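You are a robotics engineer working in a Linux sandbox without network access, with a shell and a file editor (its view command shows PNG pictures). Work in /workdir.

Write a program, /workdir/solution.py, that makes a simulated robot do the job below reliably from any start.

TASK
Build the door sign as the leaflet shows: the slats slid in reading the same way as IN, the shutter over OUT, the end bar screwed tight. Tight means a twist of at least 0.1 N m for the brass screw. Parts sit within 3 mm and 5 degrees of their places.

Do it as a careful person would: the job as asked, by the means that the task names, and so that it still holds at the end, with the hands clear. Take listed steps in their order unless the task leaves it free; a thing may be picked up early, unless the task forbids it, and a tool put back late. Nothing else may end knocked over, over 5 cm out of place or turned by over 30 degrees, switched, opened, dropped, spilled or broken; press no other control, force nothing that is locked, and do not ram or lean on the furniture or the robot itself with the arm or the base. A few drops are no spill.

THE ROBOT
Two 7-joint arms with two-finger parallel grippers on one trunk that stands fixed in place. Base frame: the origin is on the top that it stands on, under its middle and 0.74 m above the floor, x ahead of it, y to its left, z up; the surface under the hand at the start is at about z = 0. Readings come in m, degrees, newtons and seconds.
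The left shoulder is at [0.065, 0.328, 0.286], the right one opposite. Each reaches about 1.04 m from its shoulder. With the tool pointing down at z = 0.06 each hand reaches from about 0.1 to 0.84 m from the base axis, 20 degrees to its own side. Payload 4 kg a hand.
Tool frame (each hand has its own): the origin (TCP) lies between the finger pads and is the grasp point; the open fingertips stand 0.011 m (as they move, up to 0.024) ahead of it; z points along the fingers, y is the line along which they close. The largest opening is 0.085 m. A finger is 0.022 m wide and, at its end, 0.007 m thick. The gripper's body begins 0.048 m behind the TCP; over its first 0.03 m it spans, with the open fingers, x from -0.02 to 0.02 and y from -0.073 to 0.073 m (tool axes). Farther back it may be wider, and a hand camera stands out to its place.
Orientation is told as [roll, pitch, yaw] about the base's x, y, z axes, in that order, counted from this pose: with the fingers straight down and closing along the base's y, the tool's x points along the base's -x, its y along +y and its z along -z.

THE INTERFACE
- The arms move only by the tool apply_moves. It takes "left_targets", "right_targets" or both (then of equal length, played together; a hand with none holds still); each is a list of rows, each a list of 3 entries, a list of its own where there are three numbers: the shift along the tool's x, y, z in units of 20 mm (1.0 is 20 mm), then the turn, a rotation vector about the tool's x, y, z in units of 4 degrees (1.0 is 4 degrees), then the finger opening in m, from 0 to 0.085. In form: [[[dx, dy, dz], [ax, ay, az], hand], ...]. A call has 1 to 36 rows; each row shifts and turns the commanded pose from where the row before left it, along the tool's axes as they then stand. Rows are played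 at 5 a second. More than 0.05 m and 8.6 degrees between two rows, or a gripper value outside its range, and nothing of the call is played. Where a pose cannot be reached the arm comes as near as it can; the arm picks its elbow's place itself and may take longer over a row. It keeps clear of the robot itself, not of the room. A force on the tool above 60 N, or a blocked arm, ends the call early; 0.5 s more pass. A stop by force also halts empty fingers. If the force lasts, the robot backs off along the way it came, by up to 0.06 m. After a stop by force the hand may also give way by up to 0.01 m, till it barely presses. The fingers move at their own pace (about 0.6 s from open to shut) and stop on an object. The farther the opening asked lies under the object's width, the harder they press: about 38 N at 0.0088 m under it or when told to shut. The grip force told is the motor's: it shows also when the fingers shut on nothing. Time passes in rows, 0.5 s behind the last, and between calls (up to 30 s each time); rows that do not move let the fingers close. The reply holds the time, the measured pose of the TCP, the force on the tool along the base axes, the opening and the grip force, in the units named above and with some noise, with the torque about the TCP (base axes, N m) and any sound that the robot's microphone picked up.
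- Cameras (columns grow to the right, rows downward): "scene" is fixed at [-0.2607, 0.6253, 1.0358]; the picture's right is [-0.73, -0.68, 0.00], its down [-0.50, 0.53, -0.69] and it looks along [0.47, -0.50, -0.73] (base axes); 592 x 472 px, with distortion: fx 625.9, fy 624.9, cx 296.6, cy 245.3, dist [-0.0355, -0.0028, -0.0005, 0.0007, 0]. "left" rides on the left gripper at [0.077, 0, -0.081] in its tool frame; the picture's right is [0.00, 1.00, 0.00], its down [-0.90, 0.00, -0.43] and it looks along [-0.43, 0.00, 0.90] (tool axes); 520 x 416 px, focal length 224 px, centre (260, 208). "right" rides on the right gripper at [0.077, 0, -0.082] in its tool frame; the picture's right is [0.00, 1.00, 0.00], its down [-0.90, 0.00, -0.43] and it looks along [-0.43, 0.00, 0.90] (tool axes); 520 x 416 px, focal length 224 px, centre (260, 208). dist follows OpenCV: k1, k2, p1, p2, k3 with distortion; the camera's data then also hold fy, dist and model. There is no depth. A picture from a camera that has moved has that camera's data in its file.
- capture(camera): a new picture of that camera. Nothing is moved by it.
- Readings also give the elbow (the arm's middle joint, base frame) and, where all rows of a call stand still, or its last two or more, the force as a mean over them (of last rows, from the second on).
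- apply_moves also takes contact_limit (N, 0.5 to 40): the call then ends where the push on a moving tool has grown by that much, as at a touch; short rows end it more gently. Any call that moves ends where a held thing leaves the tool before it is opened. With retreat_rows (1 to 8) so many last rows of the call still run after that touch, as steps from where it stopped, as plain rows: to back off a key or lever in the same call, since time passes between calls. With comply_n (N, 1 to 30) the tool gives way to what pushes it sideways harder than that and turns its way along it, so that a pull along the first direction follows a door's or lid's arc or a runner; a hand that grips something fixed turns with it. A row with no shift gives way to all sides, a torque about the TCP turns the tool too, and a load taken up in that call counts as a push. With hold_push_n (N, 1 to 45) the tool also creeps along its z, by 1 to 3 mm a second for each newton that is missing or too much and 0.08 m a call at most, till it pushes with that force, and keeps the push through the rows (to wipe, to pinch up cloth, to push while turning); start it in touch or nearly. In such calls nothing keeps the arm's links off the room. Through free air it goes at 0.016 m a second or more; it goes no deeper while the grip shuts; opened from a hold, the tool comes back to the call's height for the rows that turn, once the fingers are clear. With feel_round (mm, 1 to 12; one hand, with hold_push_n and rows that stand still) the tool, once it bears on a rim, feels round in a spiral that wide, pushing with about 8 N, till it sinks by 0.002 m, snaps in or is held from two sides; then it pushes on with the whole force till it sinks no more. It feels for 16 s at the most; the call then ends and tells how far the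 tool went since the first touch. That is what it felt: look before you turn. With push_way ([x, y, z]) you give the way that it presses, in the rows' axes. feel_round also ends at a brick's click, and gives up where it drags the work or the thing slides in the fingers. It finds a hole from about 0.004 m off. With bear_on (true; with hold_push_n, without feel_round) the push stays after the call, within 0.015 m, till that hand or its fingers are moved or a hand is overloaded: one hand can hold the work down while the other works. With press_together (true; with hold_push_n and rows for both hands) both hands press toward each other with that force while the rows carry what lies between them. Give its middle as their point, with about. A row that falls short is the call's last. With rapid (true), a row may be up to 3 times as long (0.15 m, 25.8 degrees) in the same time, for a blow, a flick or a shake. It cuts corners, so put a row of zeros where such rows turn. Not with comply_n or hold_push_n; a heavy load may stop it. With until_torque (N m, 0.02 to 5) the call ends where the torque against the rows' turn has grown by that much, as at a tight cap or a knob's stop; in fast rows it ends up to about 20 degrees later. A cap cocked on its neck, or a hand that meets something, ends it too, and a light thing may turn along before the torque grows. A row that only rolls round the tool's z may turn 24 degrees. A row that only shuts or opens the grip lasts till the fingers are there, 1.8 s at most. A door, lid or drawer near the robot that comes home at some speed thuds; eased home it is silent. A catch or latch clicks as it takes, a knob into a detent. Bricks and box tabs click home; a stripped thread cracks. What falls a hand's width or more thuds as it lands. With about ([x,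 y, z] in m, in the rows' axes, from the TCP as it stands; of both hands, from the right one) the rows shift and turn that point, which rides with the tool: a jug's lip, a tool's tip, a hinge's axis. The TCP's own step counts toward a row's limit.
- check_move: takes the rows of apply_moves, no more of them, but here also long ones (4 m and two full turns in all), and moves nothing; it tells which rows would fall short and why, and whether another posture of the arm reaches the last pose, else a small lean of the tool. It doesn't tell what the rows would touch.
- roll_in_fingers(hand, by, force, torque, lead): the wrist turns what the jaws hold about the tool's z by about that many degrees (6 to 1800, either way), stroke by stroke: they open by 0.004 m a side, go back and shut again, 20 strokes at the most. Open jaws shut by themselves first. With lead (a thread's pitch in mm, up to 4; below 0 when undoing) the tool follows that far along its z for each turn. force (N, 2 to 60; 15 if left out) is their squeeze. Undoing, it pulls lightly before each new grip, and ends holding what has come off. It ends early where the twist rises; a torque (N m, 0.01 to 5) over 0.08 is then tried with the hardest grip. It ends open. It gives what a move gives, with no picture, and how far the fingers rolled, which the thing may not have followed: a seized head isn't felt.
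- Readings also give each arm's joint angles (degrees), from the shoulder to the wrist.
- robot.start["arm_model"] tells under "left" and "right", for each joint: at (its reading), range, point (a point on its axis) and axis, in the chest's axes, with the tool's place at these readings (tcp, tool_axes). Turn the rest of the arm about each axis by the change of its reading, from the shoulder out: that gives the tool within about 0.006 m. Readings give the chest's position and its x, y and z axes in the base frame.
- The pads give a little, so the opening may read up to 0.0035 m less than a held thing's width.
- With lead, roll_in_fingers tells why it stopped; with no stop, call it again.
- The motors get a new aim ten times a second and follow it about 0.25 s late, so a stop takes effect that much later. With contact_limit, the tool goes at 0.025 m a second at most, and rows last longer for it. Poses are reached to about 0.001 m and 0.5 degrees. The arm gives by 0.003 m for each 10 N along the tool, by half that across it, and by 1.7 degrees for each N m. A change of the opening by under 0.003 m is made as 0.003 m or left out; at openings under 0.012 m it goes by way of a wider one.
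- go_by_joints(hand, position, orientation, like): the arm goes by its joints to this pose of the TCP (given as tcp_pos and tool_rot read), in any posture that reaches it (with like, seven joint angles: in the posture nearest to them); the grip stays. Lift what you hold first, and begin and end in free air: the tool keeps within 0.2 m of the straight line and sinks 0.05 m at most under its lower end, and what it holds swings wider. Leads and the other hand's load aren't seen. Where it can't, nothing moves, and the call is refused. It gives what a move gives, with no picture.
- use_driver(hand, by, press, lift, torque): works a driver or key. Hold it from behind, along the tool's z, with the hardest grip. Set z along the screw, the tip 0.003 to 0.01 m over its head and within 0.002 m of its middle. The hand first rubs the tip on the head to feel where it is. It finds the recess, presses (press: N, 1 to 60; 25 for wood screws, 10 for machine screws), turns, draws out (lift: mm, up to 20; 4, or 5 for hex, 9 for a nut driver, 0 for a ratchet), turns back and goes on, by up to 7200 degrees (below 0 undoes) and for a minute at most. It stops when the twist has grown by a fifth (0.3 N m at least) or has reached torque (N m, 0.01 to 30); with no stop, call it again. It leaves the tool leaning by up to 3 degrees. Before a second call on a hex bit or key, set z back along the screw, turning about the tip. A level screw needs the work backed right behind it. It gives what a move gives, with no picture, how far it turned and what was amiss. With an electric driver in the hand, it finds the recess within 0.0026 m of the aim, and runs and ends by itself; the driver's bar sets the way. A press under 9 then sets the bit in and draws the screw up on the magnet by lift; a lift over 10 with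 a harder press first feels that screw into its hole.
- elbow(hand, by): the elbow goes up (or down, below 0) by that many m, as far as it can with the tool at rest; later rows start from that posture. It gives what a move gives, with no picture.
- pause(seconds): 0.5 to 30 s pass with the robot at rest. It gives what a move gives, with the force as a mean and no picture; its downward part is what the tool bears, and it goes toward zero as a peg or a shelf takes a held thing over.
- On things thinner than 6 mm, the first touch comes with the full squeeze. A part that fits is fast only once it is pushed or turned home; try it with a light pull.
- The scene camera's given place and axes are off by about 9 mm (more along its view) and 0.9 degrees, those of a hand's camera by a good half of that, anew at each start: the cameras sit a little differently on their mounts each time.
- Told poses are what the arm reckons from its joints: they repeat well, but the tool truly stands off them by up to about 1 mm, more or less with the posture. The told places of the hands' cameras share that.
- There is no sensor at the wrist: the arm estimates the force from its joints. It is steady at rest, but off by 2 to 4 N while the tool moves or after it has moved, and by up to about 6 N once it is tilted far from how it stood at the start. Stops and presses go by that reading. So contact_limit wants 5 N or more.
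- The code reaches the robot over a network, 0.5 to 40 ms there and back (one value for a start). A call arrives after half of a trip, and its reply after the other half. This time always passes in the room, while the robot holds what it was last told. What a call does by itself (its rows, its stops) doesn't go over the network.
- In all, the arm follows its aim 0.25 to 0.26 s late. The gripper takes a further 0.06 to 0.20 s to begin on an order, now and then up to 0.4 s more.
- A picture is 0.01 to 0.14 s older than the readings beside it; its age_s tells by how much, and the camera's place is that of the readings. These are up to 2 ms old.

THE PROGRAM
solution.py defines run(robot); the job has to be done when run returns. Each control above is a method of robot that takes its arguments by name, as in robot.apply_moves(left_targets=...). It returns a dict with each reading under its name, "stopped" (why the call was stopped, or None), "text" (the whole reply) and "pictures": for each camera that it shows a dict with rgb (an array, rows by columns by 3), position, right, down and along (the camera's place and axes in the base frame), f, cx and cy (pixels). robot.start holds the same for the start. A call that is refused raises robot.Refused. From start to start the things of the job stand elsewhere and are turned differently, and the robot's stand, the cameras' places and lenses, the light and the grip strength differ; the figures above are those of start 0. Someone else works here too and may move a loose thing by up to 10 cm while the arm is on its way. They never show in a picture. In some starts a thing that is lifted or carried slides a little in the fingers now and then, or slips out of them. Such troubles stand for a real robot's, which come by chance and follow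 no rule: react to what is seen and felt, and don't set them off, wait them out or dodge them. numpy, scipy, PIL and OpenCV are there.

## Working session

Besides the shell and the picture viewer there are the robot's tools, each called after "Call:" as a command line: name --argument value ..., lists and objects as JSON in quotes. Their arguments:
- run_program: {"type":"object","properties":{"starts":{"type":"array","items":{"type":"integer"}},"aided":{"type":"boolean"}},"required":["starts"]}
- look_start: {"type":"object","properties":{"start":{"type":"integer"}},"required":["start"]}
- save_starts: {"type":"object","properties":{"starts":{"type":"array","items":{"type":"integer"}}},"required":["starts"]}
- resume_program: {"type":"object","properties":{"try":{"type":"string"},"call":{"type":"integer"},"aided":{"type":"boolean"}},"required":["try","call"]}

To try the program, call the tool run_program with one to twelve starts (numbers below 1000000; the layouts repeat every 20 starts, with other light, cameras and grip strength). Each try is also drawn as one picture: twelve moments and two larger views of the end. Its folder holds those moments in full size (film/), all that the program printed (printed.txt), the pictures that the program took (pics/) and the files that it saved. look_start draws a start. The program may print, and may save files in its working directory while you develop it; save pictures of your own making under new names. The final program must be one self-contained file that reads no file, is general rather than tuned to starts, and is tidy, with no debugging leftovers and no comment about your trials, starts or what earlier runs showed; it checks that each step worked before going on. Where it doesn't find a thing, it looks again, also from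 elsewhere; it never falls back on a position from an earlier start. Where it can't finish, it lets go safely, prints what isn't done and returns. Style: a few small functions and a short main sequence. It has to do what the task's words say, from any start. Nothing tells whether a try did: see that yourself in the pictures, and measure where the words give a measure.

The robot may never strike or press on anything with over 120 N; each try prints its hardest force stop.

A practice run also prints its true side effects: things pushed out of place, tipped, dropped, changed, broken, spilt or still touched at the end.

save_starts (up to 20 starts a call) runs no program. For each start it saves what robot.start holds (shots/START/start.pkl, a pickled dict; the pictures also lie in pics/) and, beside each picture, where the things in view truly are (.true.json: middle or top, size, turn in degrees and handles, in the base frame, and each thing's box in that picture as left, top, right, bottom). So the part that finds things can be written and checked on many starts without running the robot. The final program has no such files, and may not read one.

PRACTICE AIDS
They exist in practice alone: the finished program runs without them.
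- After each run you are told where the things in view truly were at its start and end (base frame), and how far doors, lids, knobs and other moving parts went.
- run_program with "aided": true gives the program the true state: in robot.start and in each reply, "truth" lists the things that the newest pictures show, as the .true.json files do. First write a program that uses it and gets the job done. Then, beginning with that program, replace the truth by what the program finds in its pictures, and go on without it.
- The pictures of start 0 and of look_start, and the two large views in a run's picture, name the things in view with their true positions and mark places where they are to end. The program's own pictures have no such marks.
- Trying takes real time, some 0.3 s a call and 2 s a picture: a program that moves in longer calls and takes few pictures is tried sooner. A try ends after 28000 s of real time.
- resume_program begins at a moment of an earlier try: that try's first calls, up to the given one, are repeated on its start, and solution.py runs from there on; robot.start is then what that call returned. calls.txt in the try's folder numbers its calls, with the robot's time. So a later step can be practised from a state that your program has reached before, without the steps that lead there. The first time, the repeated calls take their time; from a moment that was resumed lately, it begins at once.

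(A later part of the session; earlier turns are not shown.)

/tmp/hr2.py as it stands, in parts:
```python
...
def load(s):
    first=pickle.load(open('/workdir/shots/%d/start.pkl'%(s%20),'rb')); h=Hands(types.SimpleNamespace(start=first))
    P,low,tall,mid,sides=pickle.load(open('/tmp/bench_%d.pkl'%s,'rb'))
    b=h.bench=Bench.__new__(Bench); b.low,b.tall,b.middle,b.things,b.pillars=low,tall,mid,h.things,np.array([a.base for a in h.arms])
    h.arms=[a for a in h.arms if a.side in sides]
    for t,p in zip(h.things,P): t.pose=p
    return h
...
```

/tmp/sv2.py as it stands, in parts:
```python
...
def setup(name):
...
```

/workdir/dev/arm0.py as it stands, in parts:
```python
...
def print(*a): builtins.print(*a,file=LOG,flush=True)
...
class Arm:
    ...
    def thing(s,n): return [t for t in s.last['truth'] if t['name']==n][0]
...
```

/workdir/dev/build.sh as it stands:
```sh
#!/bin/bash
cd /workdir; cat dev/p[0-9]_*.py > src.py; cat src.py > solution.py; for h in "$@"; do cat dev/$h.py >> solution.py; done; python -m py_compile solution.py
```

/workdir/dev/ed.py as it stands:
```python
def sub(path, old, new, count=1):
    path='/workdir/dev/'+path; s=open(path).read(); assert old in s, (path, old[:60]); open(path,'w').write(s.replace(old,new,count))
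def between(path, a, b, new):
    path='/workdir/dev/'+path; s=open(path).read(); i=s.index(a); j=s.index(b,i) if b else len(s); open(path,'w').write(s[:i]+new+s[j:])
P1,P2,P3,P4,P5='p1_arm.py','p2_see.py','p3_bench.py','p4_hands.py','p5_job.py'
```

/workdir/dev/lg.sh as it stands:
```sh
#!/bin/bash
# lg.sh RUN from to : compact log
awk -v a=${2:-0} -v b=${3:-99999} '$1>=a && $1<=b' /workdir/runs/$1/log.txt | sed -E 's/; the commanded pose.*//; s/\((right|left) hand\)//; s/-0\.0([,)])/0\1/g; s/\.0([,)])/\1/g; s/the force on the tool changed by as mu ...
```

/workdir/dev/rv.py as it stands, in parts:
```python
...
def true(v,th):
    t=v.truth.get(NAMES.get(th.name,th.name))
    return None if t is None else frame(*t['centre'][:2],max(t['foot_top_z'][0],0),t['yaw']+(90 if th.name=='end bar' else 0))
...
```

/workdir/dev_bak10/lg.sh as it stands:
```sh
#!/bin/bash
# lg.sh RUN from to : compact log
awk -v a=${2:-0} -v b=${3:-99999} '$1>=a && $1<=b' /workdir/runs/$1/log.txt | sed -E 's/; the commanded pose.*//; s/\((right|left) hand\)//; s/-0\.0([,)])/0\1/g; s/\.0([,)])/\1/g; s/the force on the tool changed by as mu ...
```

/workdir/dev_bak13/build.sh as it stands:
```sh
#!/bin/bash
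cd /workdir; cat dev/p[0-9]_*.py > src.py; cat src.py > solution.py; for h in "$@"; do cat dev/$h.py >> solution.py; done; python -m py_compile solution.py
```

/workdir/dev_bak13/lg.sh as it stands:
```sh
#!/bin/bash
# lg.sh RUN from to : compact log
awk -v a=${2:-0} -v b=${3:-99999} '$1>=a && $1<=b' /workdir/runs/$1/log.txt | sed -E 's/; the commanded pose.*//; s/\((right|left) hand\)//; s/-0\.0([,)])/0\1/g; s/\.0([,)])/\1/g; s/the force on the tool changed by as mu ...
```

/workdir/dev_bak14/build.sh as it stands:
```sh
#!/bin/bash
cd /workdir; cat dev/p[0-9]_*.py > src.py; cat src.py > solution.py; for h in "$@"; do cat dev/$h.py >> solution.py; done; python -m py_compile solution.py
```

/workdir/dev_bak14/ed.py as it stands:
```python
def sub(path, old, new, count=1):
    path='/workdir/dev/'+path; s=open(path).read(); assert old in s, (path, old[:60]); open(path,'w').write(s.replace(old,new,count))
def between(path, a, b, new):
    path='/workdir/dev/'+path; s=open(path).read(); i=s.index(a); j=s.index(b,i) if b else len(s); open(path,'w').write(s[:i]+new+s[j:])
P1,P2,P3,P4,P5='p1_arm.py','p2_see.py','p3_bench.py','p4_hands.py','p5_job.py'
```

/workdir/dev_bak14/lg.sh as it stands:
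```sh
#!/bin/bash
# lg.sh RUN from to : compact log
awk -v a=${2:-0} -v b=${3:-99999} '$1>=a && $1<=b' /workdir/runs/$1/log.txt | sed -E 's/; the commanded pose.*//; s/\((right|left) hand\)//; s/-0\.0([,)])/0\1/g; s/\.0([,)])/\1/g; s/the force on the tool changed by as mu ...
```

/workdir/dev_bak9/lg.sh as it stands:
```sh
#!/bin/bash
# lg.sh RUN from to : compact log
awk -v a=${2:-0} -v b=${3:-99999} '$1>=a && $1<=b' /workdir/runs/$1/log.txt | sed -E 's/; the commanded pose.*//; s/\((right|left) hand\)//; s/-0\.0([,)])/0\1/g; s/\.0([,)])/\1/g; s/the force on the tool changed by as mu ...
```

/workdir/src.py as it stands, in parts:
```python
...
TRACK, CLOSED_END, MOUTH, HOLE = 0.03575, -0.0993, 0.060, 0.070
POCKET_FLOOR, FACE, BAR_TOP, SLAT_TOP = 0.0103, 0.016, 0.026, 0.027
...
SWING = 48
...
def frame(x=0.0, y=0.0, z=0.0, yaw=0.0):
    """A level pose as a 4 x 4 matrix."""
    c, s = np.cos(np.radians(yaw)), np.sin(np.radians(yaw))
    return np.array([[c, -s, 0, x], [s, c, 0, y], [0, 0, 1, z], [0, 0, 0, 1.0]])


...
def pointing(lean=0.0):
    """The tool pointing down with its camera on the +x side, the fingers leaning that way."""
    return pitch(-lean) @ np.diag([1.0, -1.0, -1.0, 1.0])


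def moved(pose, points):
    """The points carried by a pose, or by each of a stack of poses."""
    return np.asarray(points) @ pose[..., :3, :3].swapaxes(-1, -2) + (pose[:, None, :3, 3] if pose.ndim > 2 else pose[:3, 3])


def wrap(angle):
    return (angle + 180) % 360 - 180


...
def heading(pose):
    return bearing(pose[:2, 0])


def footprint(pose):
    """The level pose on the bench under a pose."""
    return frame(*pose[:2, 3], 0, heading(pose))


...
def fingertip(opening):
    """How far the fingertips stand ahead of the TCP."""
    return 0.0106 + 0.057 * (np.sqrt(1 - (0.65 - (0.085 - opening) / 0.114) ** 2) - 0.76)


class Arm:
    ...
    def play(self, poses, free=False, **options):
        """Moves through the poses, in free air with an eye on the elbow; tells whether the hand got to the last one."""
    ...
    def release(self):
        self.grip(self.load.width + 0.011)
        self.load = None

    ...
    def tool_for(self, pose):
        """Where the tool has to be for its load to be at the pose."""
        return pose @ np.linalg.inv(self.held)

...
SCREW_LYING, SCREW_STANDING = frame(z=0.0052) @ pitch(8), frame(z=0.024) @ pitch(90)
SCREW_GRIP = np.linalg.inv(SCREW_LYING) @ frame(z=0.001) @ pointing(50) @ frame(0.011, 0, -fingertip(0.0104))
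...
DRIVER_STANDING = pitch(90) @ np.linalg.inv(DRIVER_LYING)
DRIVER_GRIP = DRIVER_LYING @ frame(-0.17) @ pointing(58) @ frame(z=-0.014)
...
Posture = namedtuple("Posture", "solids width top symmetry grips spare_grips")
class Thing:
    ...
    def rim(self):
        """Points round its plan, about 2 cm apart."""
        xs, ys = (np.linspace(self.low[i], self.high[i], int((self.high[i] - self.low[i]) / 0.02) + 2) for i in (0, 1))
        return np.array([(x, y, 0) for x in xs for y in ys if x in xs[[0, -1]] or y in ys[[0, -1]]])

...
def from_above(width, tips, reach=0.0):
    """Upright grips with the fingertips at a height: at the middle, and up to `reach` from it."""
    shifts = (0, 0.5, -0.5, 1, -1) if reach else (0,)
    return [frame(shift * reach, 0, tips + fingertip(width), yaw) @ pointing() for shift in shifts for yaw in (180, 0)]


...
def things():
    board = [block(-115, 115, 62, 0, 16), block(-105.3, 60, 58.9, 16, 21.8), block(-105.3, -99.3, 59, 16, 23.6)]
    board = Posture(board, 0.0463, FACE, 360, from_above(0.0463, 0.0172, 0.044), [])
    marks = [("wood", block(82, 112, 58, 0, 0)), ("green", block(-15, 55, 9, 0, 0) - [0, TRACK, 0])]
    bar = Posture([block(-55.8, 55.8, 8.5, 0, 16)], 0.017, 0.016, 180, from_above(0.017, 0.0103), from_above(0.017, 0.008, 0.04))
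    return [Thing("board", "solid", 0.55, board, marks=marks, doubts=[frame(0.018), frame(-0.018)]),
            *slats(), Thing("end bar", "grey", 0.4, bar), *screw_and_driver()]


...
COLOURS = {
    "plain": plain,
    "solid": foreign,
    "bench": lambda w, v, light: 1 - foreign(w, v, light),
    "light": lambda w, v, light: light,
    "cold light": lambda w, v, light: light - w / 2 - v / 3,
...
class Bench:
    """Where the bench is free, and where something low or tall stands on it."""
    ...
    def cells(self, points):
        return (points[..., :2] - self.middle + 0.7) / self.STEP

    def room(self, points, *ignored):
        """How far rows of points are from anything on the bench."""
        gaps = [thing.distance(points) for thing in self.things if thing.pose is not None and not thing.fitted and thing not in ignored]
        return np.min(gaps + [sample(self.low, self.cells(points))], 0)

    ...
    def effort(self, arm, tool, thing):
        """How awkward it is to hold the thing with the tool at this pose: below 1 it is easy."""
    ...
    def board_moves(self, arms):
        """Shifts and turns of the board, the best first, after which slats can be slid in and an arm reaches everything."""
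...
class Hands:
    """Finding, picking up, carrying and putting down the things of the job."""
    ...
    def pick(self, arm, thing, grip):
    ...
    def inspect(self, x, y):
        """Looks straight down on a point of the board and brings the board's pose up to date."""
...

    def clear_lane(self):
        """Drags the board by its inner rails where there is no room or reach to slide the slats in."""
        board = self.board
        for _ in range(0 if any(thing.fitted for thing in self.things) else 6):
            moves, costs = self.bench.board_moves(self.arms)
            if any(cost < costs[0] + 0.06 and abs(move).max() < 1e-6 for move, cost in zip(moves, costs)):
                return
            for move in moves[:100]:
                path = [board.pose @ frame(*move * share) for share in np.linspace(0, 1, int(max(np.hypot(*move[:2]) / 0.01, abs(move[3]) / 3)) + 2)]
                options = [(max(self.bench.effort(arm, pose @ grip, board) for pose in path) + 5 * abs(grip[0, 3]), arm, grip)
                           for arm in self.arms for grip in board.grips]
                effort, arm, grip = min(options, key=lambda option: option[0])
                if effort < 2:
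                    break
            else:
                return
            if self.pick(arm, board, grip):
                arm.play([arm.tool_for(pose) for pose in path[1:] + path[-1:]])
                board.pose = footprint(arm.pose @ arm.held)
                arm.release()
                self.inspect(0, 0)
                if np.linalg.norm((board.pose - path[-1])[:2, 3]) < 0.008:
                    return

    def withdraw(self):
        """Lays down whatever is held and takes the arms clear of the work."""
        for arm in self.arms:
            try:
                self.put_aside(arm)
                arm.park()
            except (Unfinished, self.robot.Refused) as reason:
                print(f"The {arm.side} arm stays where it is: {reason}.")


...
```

View /tmp/o.png

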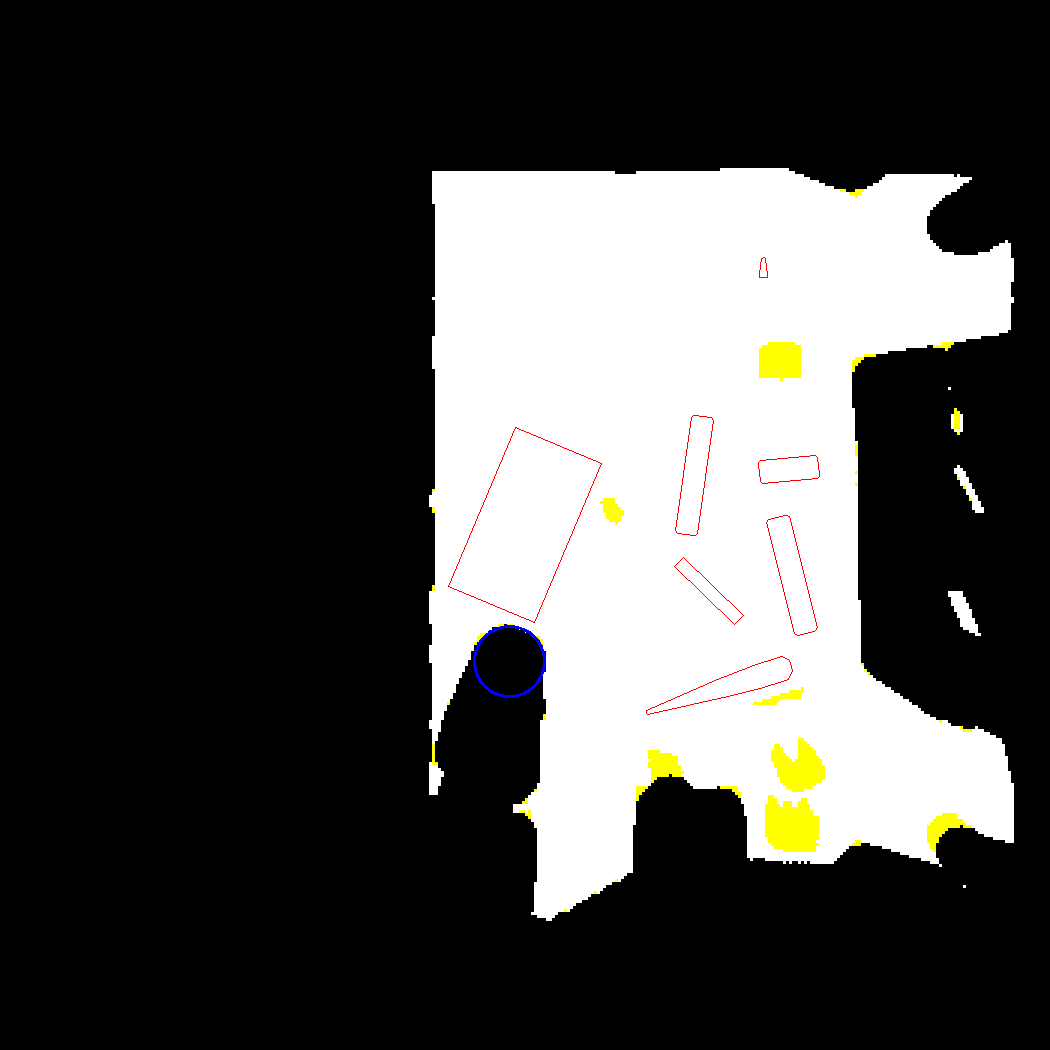

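```bash
cd /workdir/dev; cat > e.py <<'E'
from ed import *
sub(P2,'''    board = Posture(board, 0.0463, FACE, 360, from_above(0.0463, 0.0172, 0.044), [])
''','''    by_rails = [frame(x) @ grip for x in (0, 0.022, -0.022, 0.044, -0.044, -0.064, -0.082) for grip in from_above(0.0463, 0.0172)]
    board = Posture(board, 0.0463, FACE, 360, by_rails, [])
''')
between(P4,'''    def clear_lane(self):''','''    def withdraw(self):''','''    def drag_plan(self):
        """How the board is best dragged to where it can be worked on: arm, grip and path; None if it had better stay."""
        board, (moves, costs) = self.board, self.bench.board_moves(self.arms)
        takes = [(arm, grip) for arm in self.arms for grip in board.grips if self.bench.effort(arm, board.pose @ grip, board) < 2]
        staying = costs[abs(moves).max(1).argmin()]
        for move in moves[costs < staying - 0.06][:100] if takes else ():
            path = [board.pose @ frame(*move * share) for share in np.linspace(0, 1, int(max(np.hypot(*move[:2]) / 0.01, abs(move[3]) / 3)) + 2)]
            efforts = [max(self.bench.effort(arm, pose @ grip, board) for pose in path) + 5 * abs(grip[0, 3]) for arm, grip in takes]
            if min(efforts) < 2:
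                return *takes[np.argmin(efforts)], path
        return None

    def clear_lane(self):
        """Drags the board by its inner rails where there is no room or reach to slide the slats in."""
        board = self.board
        for _ in range(0 if any(thing.fitted for thing in self.things) else 6):
            plan = self.drag_plan()
            if plan is None:
                return
            arm, grip, path = plan
            if self.pick(arm, board, grip):
                arm.play([arm.tool_for(pose) for pose in path[1:] + path[-1:]])
                board.pose = footprint(arm.pose @ arm.held)
                arm.release()
                self.inspect(0, 0)
                if np.linalg.norm((board.pose - path[-1])[:2, 3]) < 0.008:
                    return

''')
E
python3 e.py; cd ..; dev/build.sh log; cd /tmp; cat > mkb.py <<'E'
import os; os.environ['OMP_NUM_THREADS']='1'
from sv2 import *
from multiprocessing import Pool
cv2.setNumThreads(1)
def one(d):
    h,views=setup(os.path.basename(d))
    views=views[:len([v for v in views if v.n<25])]+[v for v in views if v.n>=25]
    sides={v.arm.side for v in views}; h.arms=[a for a in h.arms if a.side in sides]
    for th in h.things: th.pose=footprint(true(views[-1],th))@frame(-.011*(th.name=='screw'))
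    b=Bench(views,h.things,h.arms)
    return int(d.split('start')[1].split('_')[0])%20,dict(low=b.low,tall=b.tall,middle=b.middle,poses=[t.pose for t in h.things],sides=sides)
if __name__=='__main__':
    ds=sorted(glob.glob('/workdir/runs/069*'))+sorted(glob.glob('/workdir/runs/070*'))
    seen=set(); keep=[]
    for d in ds:
        k=int(d.split('start')[1].split('_')[0])%20
        if k not in seen and os.path.exists(d+'/views.pkl'): seen.add(k); keep.append(d)
    with Pool(2) as P: B=dict(P.map(one,keep))
    pickle.dump(B,open('/tmp/benches.pkl','wb'))
    for k in sorted(B): p=B[k]['poses'][0]; print(k,B[k]['sides'],(p[:2,3]*1e3).round().astype(int).tolist(),round(heading(p)),[round(float(np.linalg.norm(p[:2,3]-(.065,s*.328))),2) for s in (1,-1)])
E
time python3 mkb.py
```

```text
0 {'left', 'right'} [145, 103] -81 [0.24, 0.44]
1 {'right'} [156, -572] 113 [0.9, 0.26]
2 {'left', 'right'} [196, 98] 43 [0.26, 0.45]
3 {'left', 'right'} [171, 112] -99 [0.24, 0.45]
4 {'left', 'right'} [248, 118] -105 [0.28, 0.48]
5 {'left', 'right'} [158, -128] -79 [0.47, 0.22]
6 {'left', 'right'} [246, 87] -43 [0.3, 0.45]
7 {'left', 'right'} [194, 5] -113 [0.35, 0.36]
8 {'left', 'right'} [237, 114] -44 [0.27, 0.47]
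9 {'left', 'right'} [200, 6] 59 [0.35, 0.36]
10 {'left', 'right'} [216, 128] 91 [0.25, 0.48]
11 {'left', 'right'} [243, 131] -104 [0.27, 0.49]
12 {'left', 'right'} [255, 72] -72 [0.32, 0.44]
13 {'left', 'right'} [280, 140] -88 [0.29, 0.52]
14 {'left', 'right'} [191, 93] 99 [0.27, 0.44]
15 {'left', 'right'} [224, 78] 8 [0.3, 0.44]
16 {'left', 'right'} [262, 93] 89 [0.31, 0.46]
17 {'left', 'right'} [213, 15] 95 [0.35, 0.37]
18 {'left', 'right'} [179, 124] 85 [0.23, 0.47]
19 {'left', 'right'} [234, 22] -92 [0.35, 0.39]
real	0m13.274s
user	0m20.462s
sys	0m3.161s
```

```bash
cd /tmp; cat > sim.py <<'E'
import os; os.environ['OMP_NUM_THREADS']='1'
from sv2 import *
from multiprocessing import Pool
cv2.setNumThreads(1)
B=pickle.load(open('/tmp/benches.pkl','rb'))
def hands(k):
    first=pickle.load(open('/workdir/shots/%d/start.pkl'%k,'rb')); h=Hands(types.SimpleNamespace(start=first)); d=B[k]
    for th,p in zip(h.things,d['poses']): th.pose=p
    h.arms=[a for a in h.arms if a.side in d['sides']]
    b=Bench.__new__(Bench); b.things=h.things; b.pillars=np.array([a.base for a in h.arms]); b.middle=d['middle']; b.low=d['low']; b.tall=d['tall']; h.bench=b
    return h
def needs(h):
    _,name,hours,shutter,bar,screw,driver=h.things; P=h.board.pose; out={}
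    def best(th,ways): return min(max(h.bench.effort(a,P@p,th) for p in w) for a in h.arms for w in ways)
    for s,t in ((name,TRACK),(hours,0),(shutter,-TRACK)):
        half=s.high[0]; out[s.name[:2]]=best(s,[[frame(MOUTH+.006+half,t,FACE)@s.grips[0]]])
        out['push'+s.name[:2]]=best(h.board,[[frame(x,t,FACE+.0035+fingertip(0),yaw)@pointing() for x in (MOUTH+2*half-.01,CLOSED_END+2*half+.008)] for yaw in (0,180)])
        s.pose=None
    out['bar']=best(bar,[[frame(HOLE,0,FACE,90)@g] for g in bar.grips])
    out['screw']=best(screw,[[frame(HOLE,0,BAR_TOP,yaw)@SCREW_STANDING@SCREW_GRIP] for yaw in range(90,271,30)])
    ways=[[frame(0.14,0.02,0,yaw+SWING),*(frame(HOLE,0,0.03,yaw+turn) for turn in range(-SWING,SWING+1,16))] for yaw in range(0,360,15)]
    out['driver']=best(driver,np.array(ways)@DRIVER_STANDING@DRIVER_GRIP)
    return out
def one(a):
    k,ang,dist=a; h=hands(k); bd=h.board
    bd.pose=frame(dist*np.cos(np.radians(ang)),dist*np.sin(np.radians(ang)))@bd.pose
    if dist and h.bench.room(moved(bd.pose,bd.rim()[None]),bd).min()<0.002: return None
    note=''
    for _ in range(2):
        plan=h.drag_plan()
        if plan is None: break
        note+=' drag(%s g%.0f %s)'%(plan[0].side[0],plan[1][0,3]*1e3,np.round([*(np.linalg.inv(bd.pose)@plan[2][-1])[:2,3]*1e3,wrap(heading(plan[2][-1])-heading(bd.pose))]).astype(int).tolist()); bd.pose=plan[2][-1]; break
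    n=needs(h)
    return '%d %d %.2f%s %s'%(k,ang,dist,note,' '.join('BAD %s %.1f'%x for x in n.items() if x[1]>2))
if __name__=='__main__':
    ks=eval(sys.argv[1]); dist=float(sys.argv[2]); step=int(sys.argv[3])
    with Pool(2) as P:
        for l in P.imap(one,[(k,a,dist) for k in ks for a in range(0,360,step)]):
            if l: print(l,flush=True)
E
time python3 sim.py 'range(20)' 0.1 30 > sim1.txt; wc -l sim1.txt; grep -c drag sim1.txt; grep BAD sim1.txt; grep '^1 ' sim1.txt
```

```text
63 sim1.txt
42
1 150 0.10 drag(r g-82 [-100, 0, -105]) 
1 210 0.10 drag(r g-22 [-120, 0, -60]) 
1 240 0.10 drag(r g0 [-80, 0, -60]) 
1 270 0.10 drag(r g0 [-80, -40, 30]) 
1 300 0.10 drag(r g0 [-60, 20, 30]) 
real	2m4.492s
user	3m47.873s
sys	0m14.418s
```

```bash
cd /tmp; sed -i 's/min()<0.002: return None/min()<-0.012: return None/' sim.py; time python3 sim.py 'range(20)' 0.085 20 > sim2.txt; wc -l sim2.txt; grep -c drag sim2.txt; grep BAD sim2.txt; grep '^1 ' sim2.txt
```

```text
Still running in the background as job /tmp/bash_jobs.1000/aa8a9b100ebd (pid 27145).
```

```bash
cd /workdir; for r in 162 149 176; do echo == $r; W=150 dev/lg.sh 070_start$r 60 800 | grep -E "bring [a-z]|put_aside|steady.*NO|!|find|touch|stroke|drive|NEAR|WALL|posture|start_in" | head -60; done; grep -l -E "NEAR|WALL" runs/070*/log.txt; grep -h -E "NEAR|WALL" runs/070*/log.txt | head -20
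```

```text
== 162
108 174 locate [16] screwdriver [0.185, 0.183] 0.55 0.24 OK (351.2,272.5,0,120.4) true(0.6,-0.1,15,0.6) tilt0
126 230 start_in_track name slat 0.03575 0.0005
126 230 bring name slat [[(145.3,35.8,44.5,180)]] None
165 289 start_in_track hours slat 0 0.0005
165 289 bring hours slat [[(145.3,0,44.5,180)]] None
178 306 ! r wanted (289.6,149.8,53.3,177.4) at (321,85.2,51.1,66.6) w0.0 stopped in row 5 : the held thing left the tool
179 307 find hours slat
192 319 bring hours slat [[(145.3,0,44.5,180)]] None
211 346 steady R v211 NO [[8, 0.84], [6, 0.97], [4, 0.76], [2.5, 0.95], [1.75, 0.97]] true(4.3,-0.1,5.1,-0.4) tilt 0
214 351 put_aside hours slat
224 366 start_in_track hours slat 0 0.0005
224 366 bring hours slat [[(145.3,0,44.5,180)]] None
257 415 start_in_track shutter -0.03575 0.0005
257 415 bring shutter [[(105.5,-35.8,44.5,180)]] None
295 470 put_aside shutter
300 476 touch l [-0.2, -0.6, 3.1] tip 7.5 w24.8
302 479 start_in_track shutter -0.03575 0.0005
302 479 bring shutter [[(105.5,-35.8,44.5,180)]] None
348 542 bring end bar [[(70,0,50.5,-90)],[(70,0,50.5,90)]] 0.0103
373 579 ! l wanted (212.7,-111.8,58.1,-30) at (212.8,-111.8,58.7,-30.1) w0.0 stopped in row 4 : the held thing left the tool
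374 580 find end bar
386 592 bring end bar [[(70,0,50.5,-90)],[(70,0,50.5,90)]] 0.0103
413 632 touch r [-0.3, -0.1, -0.8] tip 27.0 w16.7
424 648 touch r [0.1, -0.7, 3.9] tip 25.9 w0.0
425 649 bring screw [7] 0.026
462 698 bring screw [7] 0.026
490 737 touch r [1, -0.1, 8.4] tip 39.9 w10.5
504 756 touch r [-0.1, -0.3, 13.4] tip 35.4 w0.0
512 768 touch r [0.2, 0.2, 3.1] tip 26.1 w20.0
598 1034 tighten screwdriver
598 1034 bring screwdriver None
598 1034 shift screwdriver [613] -> [0.9498,R,(-45,0,27.5,0),(302.4,277.6,0,150)] 
598 1034 pick R screwdriver (-45,0,27.5,0)
601 1037 locate [v601] screwdriver [0.351, 0.272] 0.13 OK (352.4,270.2,0,120.9) true(3.1,-0.2,15,0.1) tilt0
601 1037 confirm v601 screwdriver OK s0.66 (352.4,270.2,0,120.9) true(3.1,-0.2,15,0.1) tilt0
603 1039 confirm v603 screwdriver OK s0.67 (352.2,269.9,0,121) true(3.2,-0.5,15,0) tilt0
606 1042 confirm v606 screwdriver OK s0.45 (350.3,274.3,0,120.2) true(-1.5,0,15,0.8) tilt0
606 1042 close_on R screwdriver (-45,0,27.5,0) OK w33.5 f38.9
612 1050 bring screwdriver None
612 1050 pick R screwdriver (-78.6,0,23.4,0.0 p55)
617 1055 locate [v617] screwdriver [0.302, 0.278] 0.13 OK (304.9,278.3,0,149.4) true(0.6,0.7,15,0.6) tilt0
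617 1055 confirm v617 screwdriver OK s0.71 (304.8,278.3,0,149.4) true(0.5,0.7,15,0.6) tilt0
619 1056 confirm v619 screwdriver OK s0.68 (304.4,277.8,0,149.6) true(0.5,0,15,0.4) tilt0
622 1060 confirm v622 screwdriver OK s0.57 (304.9,277.8,0,149.9) true(0.9,0.3,15,0.1) tilt0
622 1060 close_on R screwdriver (-78.6,0,23.4,0.0 p55) OK w33.5 f38.9
628 1068 drive R (129.2,16.5,102,18.0 p-87)
631 1073 touch r [-0.1, 0.5, 8.3] tip 158.7 w33.5
636 1077 stroke R (191.7,153.2,0,-33.6)
638 1083 touch r [0.2, 0.1, 4.1] tip 186.7 w32.7
655 1098 stroke OK 
655 1098 drive OK 
683 1136 touch r [0.1, -0.4, 7.9] tip 29.9 w0.0
694 1150 put_back screwdriver
694 1150 shift screwdriver [(350.3,274.3,0,120.2)] -> [0.225,R,(-45,0,27.5,0),(350.3,274.3,0,120.2)] 
694 1150 pick R screwdriver (-45,0,27.5,0)
696 1153 locate [v696] screwdriver [0.305, 0.278] 0.13 OK (306.1,277.7,0,148.9) true(3.3,0.5,15,0.1) tilt0
696 1153 confirm v696 screwdriver OK s0.67 (306.1,277.7,0,148.9) true(3.4,0.5,15,0.1) tilt0
698 1154 confirm v698 screwdriver OK s0.62 (301.7,280,0,148.9) true(-1.7,0.2,15,0.1) tilt0
701 1158 confirm v701 screwdriver OK s0.57 (303,279.7,0,149) true(-0.3,0.6,15,0) tilt0
701 1158 close_on R screwdriver (-45,0,27.5,0) OK w33.5 f38.3
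== 149
108 173 locate [16] screwdriver [0.215, 0.085] 0.55 0.24 OK (295.3,234.7,0,179.3) true(0.3,0.7,15,0.7) tilt0
124 225 start_in_track name slat 0.03575 0.0005
124 225 bring name slat [[(145.3,35.8,44.5,180)]] None
168 291 start_in_track hours slat 0 0.0005
168 291 bring hours slat [[(145.3,0,44.5,180)]] None
186 316 steady L v186 NO [[0.75, 0.95], [-1.75, 0.98], [-3, 0.96], [-3.75, 0.98], [-4.25, 0.95]] true(0.3,-0.2,3.7,0) tilt 0
186 316 put_aside hours slat
191 323 touch l [-0.4, 0.8, 1.9] tip 5.6 w24.8
193 325 bring hours slat [[(145.3,0,44.5,180)]] None
225 370 start_in_track shutter -0.03575 0.0005
225 370 bring shutter [[(105.5,-35.8,44.5,180)]] None
236 385 ! l wanted (344.7,81.9,54,-152.4) at (358.9,-53.3,54.3,-119.6) w0.0 stopped in row 5 : the held thing left the tool
237 386 find shutter
251 400 bring shutter [[(105.5,-35.8,44.5,180)]] None
280 439 bring end bar [[(70,0,50.5,-90)],[(70,0,50.5,90)]] 0.0103
301 468 touch l [1.3, 0.2, 4.0] tip 26.0 w0.0
302 469 bring screw [7] 0.026
342 523 touch r [0.5, 0.9, 7.8] tip 39.0 w10.5
345 527 touch r [-0.9, -0.1, 7.8] tip 39.0 w10.5
348 530 touch r [0.8, 0.1, 7.7] tip 38.9 w10.5
351 534 touch r [-0.1, -0.3, 7.9] tip 39.1 w10.5
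354 537 touch r [-0.2, 0.2, 7.9] tip 39.1 w10.5
357 541 touch r [0.4, -0.2, 7.8] tip 39.0 w10.5
360 544 touch r [-0.2, 0.4, 7.7] tip 38.9 w10.5
363 548 touch r [0, 0, 7.8] tip 39.0 w10.5
366 551 touch r [-0.5, -0.1, 7.5] tip 38.7 w10.5
369 555 touch r [0.3, 0.2, 7.7] tip 38.9 w10.5
372 559 touch r [0, -0.3, 7.7] tip 38.9 w10.5
373 560 put_aside screw
386 582 bring screw [7] 0.026
417 620 touch r [0.1, 0.1, 12.9] tip 34.9 w0.0
424 631 touch r [-0.1, 0.2, 2.8] tip 25.8 w20.1
506 918 roll 2.0 xyz [0.2786, 0.0862, 0.0536] q7 63.6 it turns too hard, or the strokes slip, at about 0.02 N m
510 922 tighten screwdriver
510 922 bring screwdriver None
510 922 shift screwdriver [800] -> [0.7469,R,(-45,0,27.5,0),(245.6,296.3,0,150)] 
510 922 pick R screwdriver (-45,0,27.5,0)
512 924 locate [v512] screwdriver [0.295, 0.235] 0.13 OK (297.6,234.5,0,179.4) true(2.6,0.6,15,0.6) tilt0
512 924 confirm v512 screwdriver OK s0.68 (297.4,234.5,0,179.4) true(2.4,0.6,15,0.6) tilt0
514 926 confirm v514 screwdriver OK s0.66 (298.2,235,0,179.1) true(3.1,1.1,15,0.9) tilt0
517 929 confirm v517 screwdriver OK s0.58 (293,234.6,0,179.6) true(-2,0.6,15,0.4) tilt0
517 929 close_on R screwdriver (-45,0,27.5,0) OK w33.5 f26.9
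525 939 bring screwdriver None
525 939 pick R screwdriver (-78.6,0,23.4,0.0 p55)
532 945 locate [v532] screwdriver [0.246, 0.296] 0.13 OK (248.3,294.5,0,150) true(1.4,0.3,15,0) tilt0
532 945 confirm v532 screwdriver OK s0.72 (248.3,294.5,0,150) true(1.4,0.3,15,0) tilt0
534 946 confirm v534 screwdriver OK s0.73 (248,294.4,0,150) true(1.2,0,15,0) tilt0
537 950 confirm v537 screwdriver OK s0.68 (248,294.9,0,149.4) true(1,0.4,15,0.6) tilt0
537 950 close_on R screwdriver (-78.6,0,23.4,0.0 p55) OK w33.5 f26.6
543 957 drive R (151.1,17.6,102,168.0 p-87)
546 962 touch r [0.7, -0.2, 8.4] tip 160.0 w33.5
551 967 stroke R (277.1,86.8,0,147.2)
553 972 touch r [0.3, 0.1, 3.7] tip 187.7 w33.5
590 1011 stroke NO 
593 1019 touch r [0, -0.1, 7.8] tip 159.8 w33.5
598 1023 stroke R (276.5,86.9,0,146.2)
639 1071 stroke NO 
642 1078 touch r [-0.2, -0.2, 8.2] tip 159.9 w32.9
647 1083 stroke R (276.3,86.8,0,146.2)
649 1089 touch r [-0.4, 0.5, 3.0] tip 186.9 w32.5
== 176
89 141 locate [16] screwdriver [0.262, 0.092] 0.55 0.24 OK (266.5,299.8,0,179.9) true(2.5,0.8,15,1.1) tilt0
103 192 start_in_track name slat 0.03575 0.0005
103 192 bring name slat [[(145.3,35.8,44.5,180)]] None
138 243 start_in_track hours slat 0 0.0005
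138 243 bring hours slat [[(145.3,0,44.5,180)]] None
151 259 steady R v151 NO [[0.25, 0.97], [-3.5, 0.97], [-5.25, 0.93], [-6.75, 0.94], [-7.5, 0.95]] true(1.3,0.9,1.1,0.1) tilt 0
151 259 put_aside hours slat
157 268 touch r [-0.3, -0.1, 3.8] tip 7.3 w25.0
159 271 bring hours slat [[(145.3,0,44.5,180)]] None
217 352 start_in_track shutter -0.03575 0.0005
217 352 bring shutter [[(105.5,-35.8,44.5,180)]] None
229 370 ! l wanted (347.6,162.9,66.1,-150.4) at (392.5,-45.1,65.2,-109.4) w0.0 stopped in row 5 : the held thing left the tool
230 371 find shutter
244 385 bring shutter [[(105.5,-35.8,44.5,180)]] None
279 439 bring end bar [[(70,0,50.5,-90)],[(70,0,50.5,90)]] 0.0103
301 468 touch l [0.9, 0.9, 3.8] tip 25.8 w0.0
302 470 bring screw [7] 0.026
323 493 steady L v323 NO [20,22.2][[0, 0.64], [0, 0.52], [0, 0.48], [3.25, 0.34], [3.5, 0.58]] true(10.4,-0.1,0.7,22.3 p48) tilt 21
323 493 put_aside screw
346 524 bring screw [7] 0.026
375 560 touch l [0.6, -0.2, 13.3] tip 35.3 w0.0
382 571 touch l [0.6, -0.4, 2.9] tip 25.9 w19.9
476 827 roll 39.0 xyz [0.2798, 0.167, 0.0542] q7 -52.0 it turns too hard, or the strokes slip, at about 0.02 N m
489 886 tighten screwdriver
489 886 bring screwdriver None
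489 886 shift screwdriver [800] -> [1.256,L,(-49.4,0,26.7,180.0 p-20),(370.4,-47.4,0,60)] 
489 886 pick L screwdriver (-49.4,0,26.7,180.0 p-20)
492 891 locate [v492] screwdriver [0.267, 0.3] 0.13 OK (265.6,299.5,0,-179.1) true(1.6,0.4,15,0.1) tilt0
492 891 confirm v492 screwdriver OK s0.82 (265.6,299.5,0,-179.1) true(1.6,0.4,15,0.1) tilt0
494 893 confirm v494 screwdriver OK s0.56 (266.4,299.3,0,-178.7) true(2.4,0.3,15,-0.3) tilt0
497 896 confirm v497 screwdriver OK s0.63 (266.8,299.6,0,-179.2) true(2.8,0.6,15,0.2) tilt1
497 896 close_on L screwdriver (-49.4,0,26.7,180.0 p-20) OK w33.1 f30.3
505 909 bring screwdriver None
505 909 pick L screwdriver (-78.6,0,23.4,0.0 p55)
514 922 locate [v514] screwdriver [0.37, -0.047] 0.13 OK (370.3,-47.1,0,59) true(1.3,0,15,0) tilt0
514 922 confirm v514 screwdriver OK s0.80 (370.1,-47.4,0,59) true(1.7,0,15,0) tilt0
516 923 confirm v516 screwdriver OK s0.79 (370.4,-46.6,0,58.9) true(0.8,-0.2,15,0.1) tilt0
519 927 confirm v519 screwdriver OK s0.71 (370.8,-46,0,58.3) true(0.1,-0.2,15,-0.3) tilt2
519 927 close_on L screwdriver (-78.6,0,23.4,0.0 p55) OK w33.1 f29.7
524 934 drive L (130.4,13.8,102,33.0 p-87)
527 939 touch l [0, -0.2, 8.2] tip 160.6 w33.1
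532 943 stroke L (281.9,164.8,0,13.2)
534 949 touch l [-0.5, 0.6, 3.5] tip 188.2 w33.1
572 988 stroke NO 
575 996 touch l [0.1, 0.1, 7.8] tip 160.5 w33.1
580 1000 stroke L (281.7,165.7,0,13.9)
582 1006 touch l [-0.1, 0, 2.9] tip 187.5 w33.1
596 1021 stroke OK 
596 1021 drive OK 
615 1049 touch l [-0.4, 0.2, 7.7] tip 29.7 w0.0
635 1070 put_back screwdriver
635 1070 shift screwdriver [(266.8,299.6,0,-179.2)] -> [0.2472,L,(-49.4,0,26.7,180.0 p-20),(266.8,299.6,0,-179.2)] 
635 1070 pick L screwdriver (-49.4,0,26.7,180.0 p-20)
637 1072 locate [v637] screwdriver [0.371, -0.046] 0.13 OK (368.3,-46.5,0,57.5) true(1.6,0.2,15,0.5) tilt0
637 1072 confirm v637 screwdriver OK s0.74 (368.3,-46.5,0,57.5) true(1.6,0.2,15,0.5) tilt0
639 1074 confirm v639 screwdriver OK s0.62 (367.8,-46.8,0,58) true(2.2,-0.1,15,0) tilt0
642 1077 confirm v642 screwdriver OK s0.56 (367.1,-47.8,0,58) true(3.4,-0.2,15,0) tilt1
642 1077 close_on L screwdriver (-49.4,0,26.7,180.0 p-20) OK w33.1 f29.9
650 1090 shift screwdriver [(266.8,299.6,0,-179.2)] -> [0.2472,L,(-49.4,0,26.7,180.0 p-20),(266.8,299.6,0,-179.2)] 
652 1091 locate [v652] screwdriver [0.267, 0.3] 0.13 OK (265.7,299.8,0,-179.7) true(1.7,0.8,15,0.7) tilt0
runs/070_start154/log.txt
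runs/070_start160/log.txt
runs/070_start162/log.txt
runs/070_start171/log.txt
runs/070_start175/log.txt
runs/070_start177/log.txt
 152  263      NEAR leaflet 13 point 4 (458.6,156.2,28.0,92.8)
 153  265      NEAR leaflet 13 point 4 (458.6,156.2,28.0,92.8)
 288  441      NEAR leaflet 11 point 5 (473.7,-57.7,26.3,-109.2)
 289  443      NEAR leaflet 11 point 5 (473.7,-57.7,26.3,-109.2)
 291  444      NEAR leaflet 14 point 5 (473.7,-57.7,52.4,-109.2)
 454  819      NEAR leaflet 8 point 6 (525.1,397.4,23.4,89.3 p55)
 455  821      NEAR leaflet 8 point 6 (525.1,397.4,23.4,89.3 p55)
 457  822     NEAR leaflet 11 point 6 (525.1,397.4,51.2,89.3 p55)
 458  826     NEAR leaflet 8 point 4 (207.7,-35.6,205.3,101.8 p-32)
 504  891    NEAR leaflet 9 point 6 (524.8,397.9,24.1,89.5 p55)
 505  892    NEAR leaflet 9 point 6 (524.8,397.9,24.1,89.5 p55)
 712 1174   WALL right 115 [107, -23, 29, 125, 11, 76, -111]
 204  328     NEAR mug 12 point 0 (544.4,-253.6,47.2,-0.0)
 205  329     NEAR mug -9 point 0 (544.4,-253.6,25.5,-0.0)
 206  330     NEAR mug -9 point 0 (544.4,-253.6,25.5,-0.0)
 207  332     NEAR mug 8 point 0 (544.4,-253.6,95.5,-0.0)
 406  758      NEAR leaflet 7 point 6 (515.3,384.7,23.4,90.3 p55)
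 407  760      NEAR leaflet 7 point 6 (515.3,384.7,23.4,90.3 p55)
 409  762     NEAR leaflet 10 point 6 (515.3,384.7,50.7,90.3 p55)
 410  765     NEAR leaflet 10 point 4 (224.8,-19.0,207.3,93.3 p-32)
```

```bash
cd /workdir; grep -l "NEAR mug" runs/0[67]*/log.txt; W=150 dev/lg.sh 070_start171 190 235; W=170 dev/lg.sh 070_start149 302 345;  cat /tmp/bash_jobs.1000/aa8a9b100ebd/stdout; wc -l /tmp/sim2.txt
```

```text
runs/065_start131/log.txt
runs/065_start137/log.txt
runs/070_start171/log.txt
runs/070_start177/log.txt
191 310 route [[-0.1, 0, 0, 0, 0.0],False]
195 316 locate [v195] screw [0.549, -0.203] 0.13 OK (549.5,-202.3,0,129.1) true(-0.5,-0.2,4,-63.1) tilt82
195 316 confirm v195 screw OK s0.98 (549.4,-202.3,0,128.8) true(-0.6,-0.2,4,-62.8) tilt82
197 317 confirm v197 screw OK s1.00 (548.5,-203.1,0,128.9) true(-0.4,-1.5,4,-62.9) tilt82
200 320 confirm v200 screw OK s0.95 (549.9,-202.6,0,130.9) true(0,-0.4,4,-71.9) tilt82
200 320 close_on R screw (0,0,26.3,0) OK w10.9 f44.0
200 320 pick OK 
200 320 lay R (543.7,-253.6,0,0)
200 320 carry R (544.4,-253.6,25.2,0)
200 320 route [[-0.1, 0, 0, 0, 0.0],False]
204 328 carry OK 
204 328 NEAR mug 12 point 0 (544.4,-253.6,47.2,0)
205 329 NEAR mug -9 point 0 (544.4,-253.6,25.5,0)
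206 330 NEAR mug -9 point 0 (544.4,-253.6,25.5,0)
207 332 NEAR mug 8 point 0 (544.4,-253.6,95.5,0)
208 333 bring -> [R,(66.4,-2.1,41.9,-150.0 p-32)] 
208 333 bring screw [7] 0.026
208 333 pick L screw (-11.5,0,25,0.0 p50)
223 355 locate [v223] screw [0.544, -0.254] 0.13 OK (544.9,-254.3,0,-1.1) true(0.1,0.5,4,-63.9) tilt82
223 355 confirm v223 screw OK s0.95 (545,-254.3,0,-1) true(0,0.5,4,-64) tilt82
225 357 confirm v225 screw OK s0.98 (545.2,-253.6,0,-1.8) true(-0.2,-0.1,4,-63.2) tilt82
228 360 confirm v228 screw OK s0.45 (545.4,-253.2,0,-3.2) true(-0.4,-0.2,4,-58.8) tilt82
228 360 close_on L screw (-11.5,0,25,0.0 p50) OK w10.5 f44.2
228 360 pick OK 
228 360 carry L (220,49.5,0,-14)
228 360 route [[0, -8, 0, 0, 0.0],False]
302 469 feel -> 0.02598 
302 469 stand_screw screw
302 469 bring screw [7] 0.026
302 469 pick R screw (-11.5,0,25,0.0 p50)
316 490 route [[0, -28, 0, 35.723, 0.0],False]
323 502 elbow right [2, 43, -13, 116, -76, 42, 149] 
324 502 locate [v324] screw [0.442, -0.009] 0.13 OK (442.4,-8.7,0,91.8) true(-0.3,0.1,4,-63.8) tilt82
324 502 confirm v324 screw OK s0.97 (442.3,-8.8,0,91.3) true(-0.2,0.1,4,-63.3) tilt82
326 503 confirm v326 screw OK s0.98 (442.2,-8.1,0,91.2) true(-0.9,0,4,-63.2) tilt82
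329 506 confirm v329 screw NO s0.25 (442.5,-8.1,0,91.4) true(-0.9,-0.7,4,-59.4) tilt81
329 506 close_on R screw (-11.5,0,25,0.0 p50) OK w10.5 f27.2
329 506 pick OK 
329 506 carry R (296.8,94.4,0,117.8)
329 506 route [[0.05, 0, 0, 0, 0.0],False]
336 516 carry OK 
337 516 confirm v337 board OK s0.92 (215.7,53.9,0,27.6) true(-0.5,0.4,12,0.4) tilt0
337 516 hole v337 [-0.075, 0.62]
337 516 steady R v337 OK [23.6,22.4][[-0.25, 0.72], [-0.25, 0.71], [2.75, 0.53], [-1, 0.38], [-1.25, 0.73]] true(9.8,-0.6,4.2,-25.0 p47) tilt 32
337 516 bring -> [R,(70,-5.1,49.3,90.0 p-82)] 
339 519 elbow right [76, 45, 13, 88, 1, 56, 51] 
342 523 touch r [0.5, 0.9, 7.8] tip 39.0 w10.5
345 527 touch r [-0.9, -0.1, 7.8] tip 39.0 w10.5
272 /tmp/sim2.txt
```

```bash
cd /tmp; grep BAD sim2.txt; cat > m1.py <<'E'
from sv2 import *
ims=[]
for name in ('070_start171','070_start177'):
    h,views=setup(name)
    for th in h.things: th.pose=footprint(true(views[-1],th))
    b=Bench(views,h.things,h.arms)
    t=np.arange(-.7,.7,.002)
    rgb=np.dstack([0*np.zeros((700,700))]*3)
    ch=[]
    for k in range(3):
        COLOURS['x']=None
    im=cv2.resize(np.dstack([(b.low>0)*255,(b.tall>0)*255,(b.tall>0)*255]).astype(np.uint8),(700,700),interpolation=0)
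    V=pickle.load(open('/workdir/runs/%s/views.pkl'%name,'rb')); M=V[-1]['truth']['mug']; print(M)
    cv2.circle(im,tuple((b.cells(np.array(M['centre']))*2).astype(int).tolist()),21,(0,0,255),1)
    ims.append(im)
cv2.imwrite('/tmp/o2.png',np.hstack(ims))
E
python3 m1.py; cd /workdir; grep -h "NEAR mug" runs/065_start13[17]/log.txt runs/070_start177/log.txt; python3 dev/rv.py 070_start171 1 195 223
```

```text
0 120 0.09 BAD pushsh 5.4
4 280 0.09 drag(r g-82 [140, 40, 30]) BAD sh inf
5 20 0.09 BAD ho inf BAD sh inf
5 40 0.09 BAD ho inf BAD sh inf
5 60 0.09 BAD ho inf BAD sh inf
5 80 0.09 BAD na inf BAD ho inf BAD sh inf
5 100 0.09 drag(l g0 [40, 20, 0]) BAD na inf BAD ho inf BAD sh inf
5 280 0.09 drag(l g44 [-100, -100, 90]) BAD pushsh 2.1
5 340 0.09 drag(l g0 [-60, -40, -90]) BAD na 2.1 BAD pushna 4.4 BAD ho 2.4 BAD pushho 4.9 BAD pushsh 2.2
6 20 0.09 drag(r g0 [-160, -120, -45]) BAD sh 2.6 BAD pushsh 6.4
6 340 0.09 drag(r g0 [-200, -80, -45]) BAD sh 4.1 BAD pushsh 7.7
7 280 0.09 drag(l g0 [-100, -60, -15]) BAD pushsh 6.5
10 0 0.09 drag(r g0 [-40, 120, 60]) BAD na 2.8 BAD pushna 5.0 BAD ho 2.0 BAD pushho 4.1
10 20 0.09 drag(r g0 [-60, 120, 60]) BAD na 2.9 BAD pushna 4.8 BAD ho 2.2 BAD pushho 4.3
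10 100 0.09 drag(r g0 [-60, 20, 75]) BAD na 2.9 BAD pushna 4.8 BAD ho 2.5 BAD pushho 4.7 BAD pushsh 2.3
10 140 0.09 drag(r g0 [-40, -40, 75]) BAD na 2.5 BAD pushna 5.0 BAD ho 2.1 BAD pushho 4.5
10 320 0.09 drag(r g0 [80, 100, 75]) BAD na 3.0 BAD pushna 4.8 BAD ho 2.6 BAD pushho 4.8 BAD pushsh 2.5
10 340 0.09 drag(r g0 [0, 120, 60]) BAD na 2.9 BAD pushna 4.8 BAD ho 2.2 BAD pushho 4.3
11 340 0.09 drag(r g44 [0, -240, 30]) BAD sh 4.7 BAD pushsh 7.3
16 0 0.09 drag(r g0 [20, 120, 75]) BAD pushna 3.5 BAD pushho 3.0
16 40 0.09 drag(r g0 [-80, 80, 60]) BAD pushna 2.3
{'name': 'mug', 'centre': [0.65, -0.31, 0.048], 'size': [0.116, 0.078, 0.095], 'yaw': 130.0, 'tilt': 0, 'foot_top_z': [0.0, 0.095], 'handles': [[0.616, -0.269, 0.056]]}
{'name': 'mug', 'centre': [0.6, -0.36, 0.048], 'size': [0.116, 0.078, 0.095], 'yaw': 130.0, 'tilt': 0, 'foot_top_z': [0.0, 0.095], 'handles': [[0.566, -0.319, 0.056]]}
 206  332     NEAR mug 14 point 0 (546.1,-252.7,48.9,-0.0)
 207  333     NEAR mug -8 point 0 (546.1,-252.7,27.2,-0.0)
 208  335     NEAR mug -8 point 0 (546.1,-252.7,27.2,0.0)
 209  336     NEAR mug 10 point 0 (546.1,-252.7,97.2,0.0)
 213  363      NEAR mug 14 point 1 (484.6,-266.1,28.0,-92.2)
 214  365      NEAR mug 14 point 1 (484.6,-266.1,28.0,-92.2)
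 206  336      NEAR mug 14 point 1 (484.9,-266.1,28.0,-92.2)
 207  338      NEAR mug 14 point 1 (484.9,-266.1,28.0,-92.2)
```

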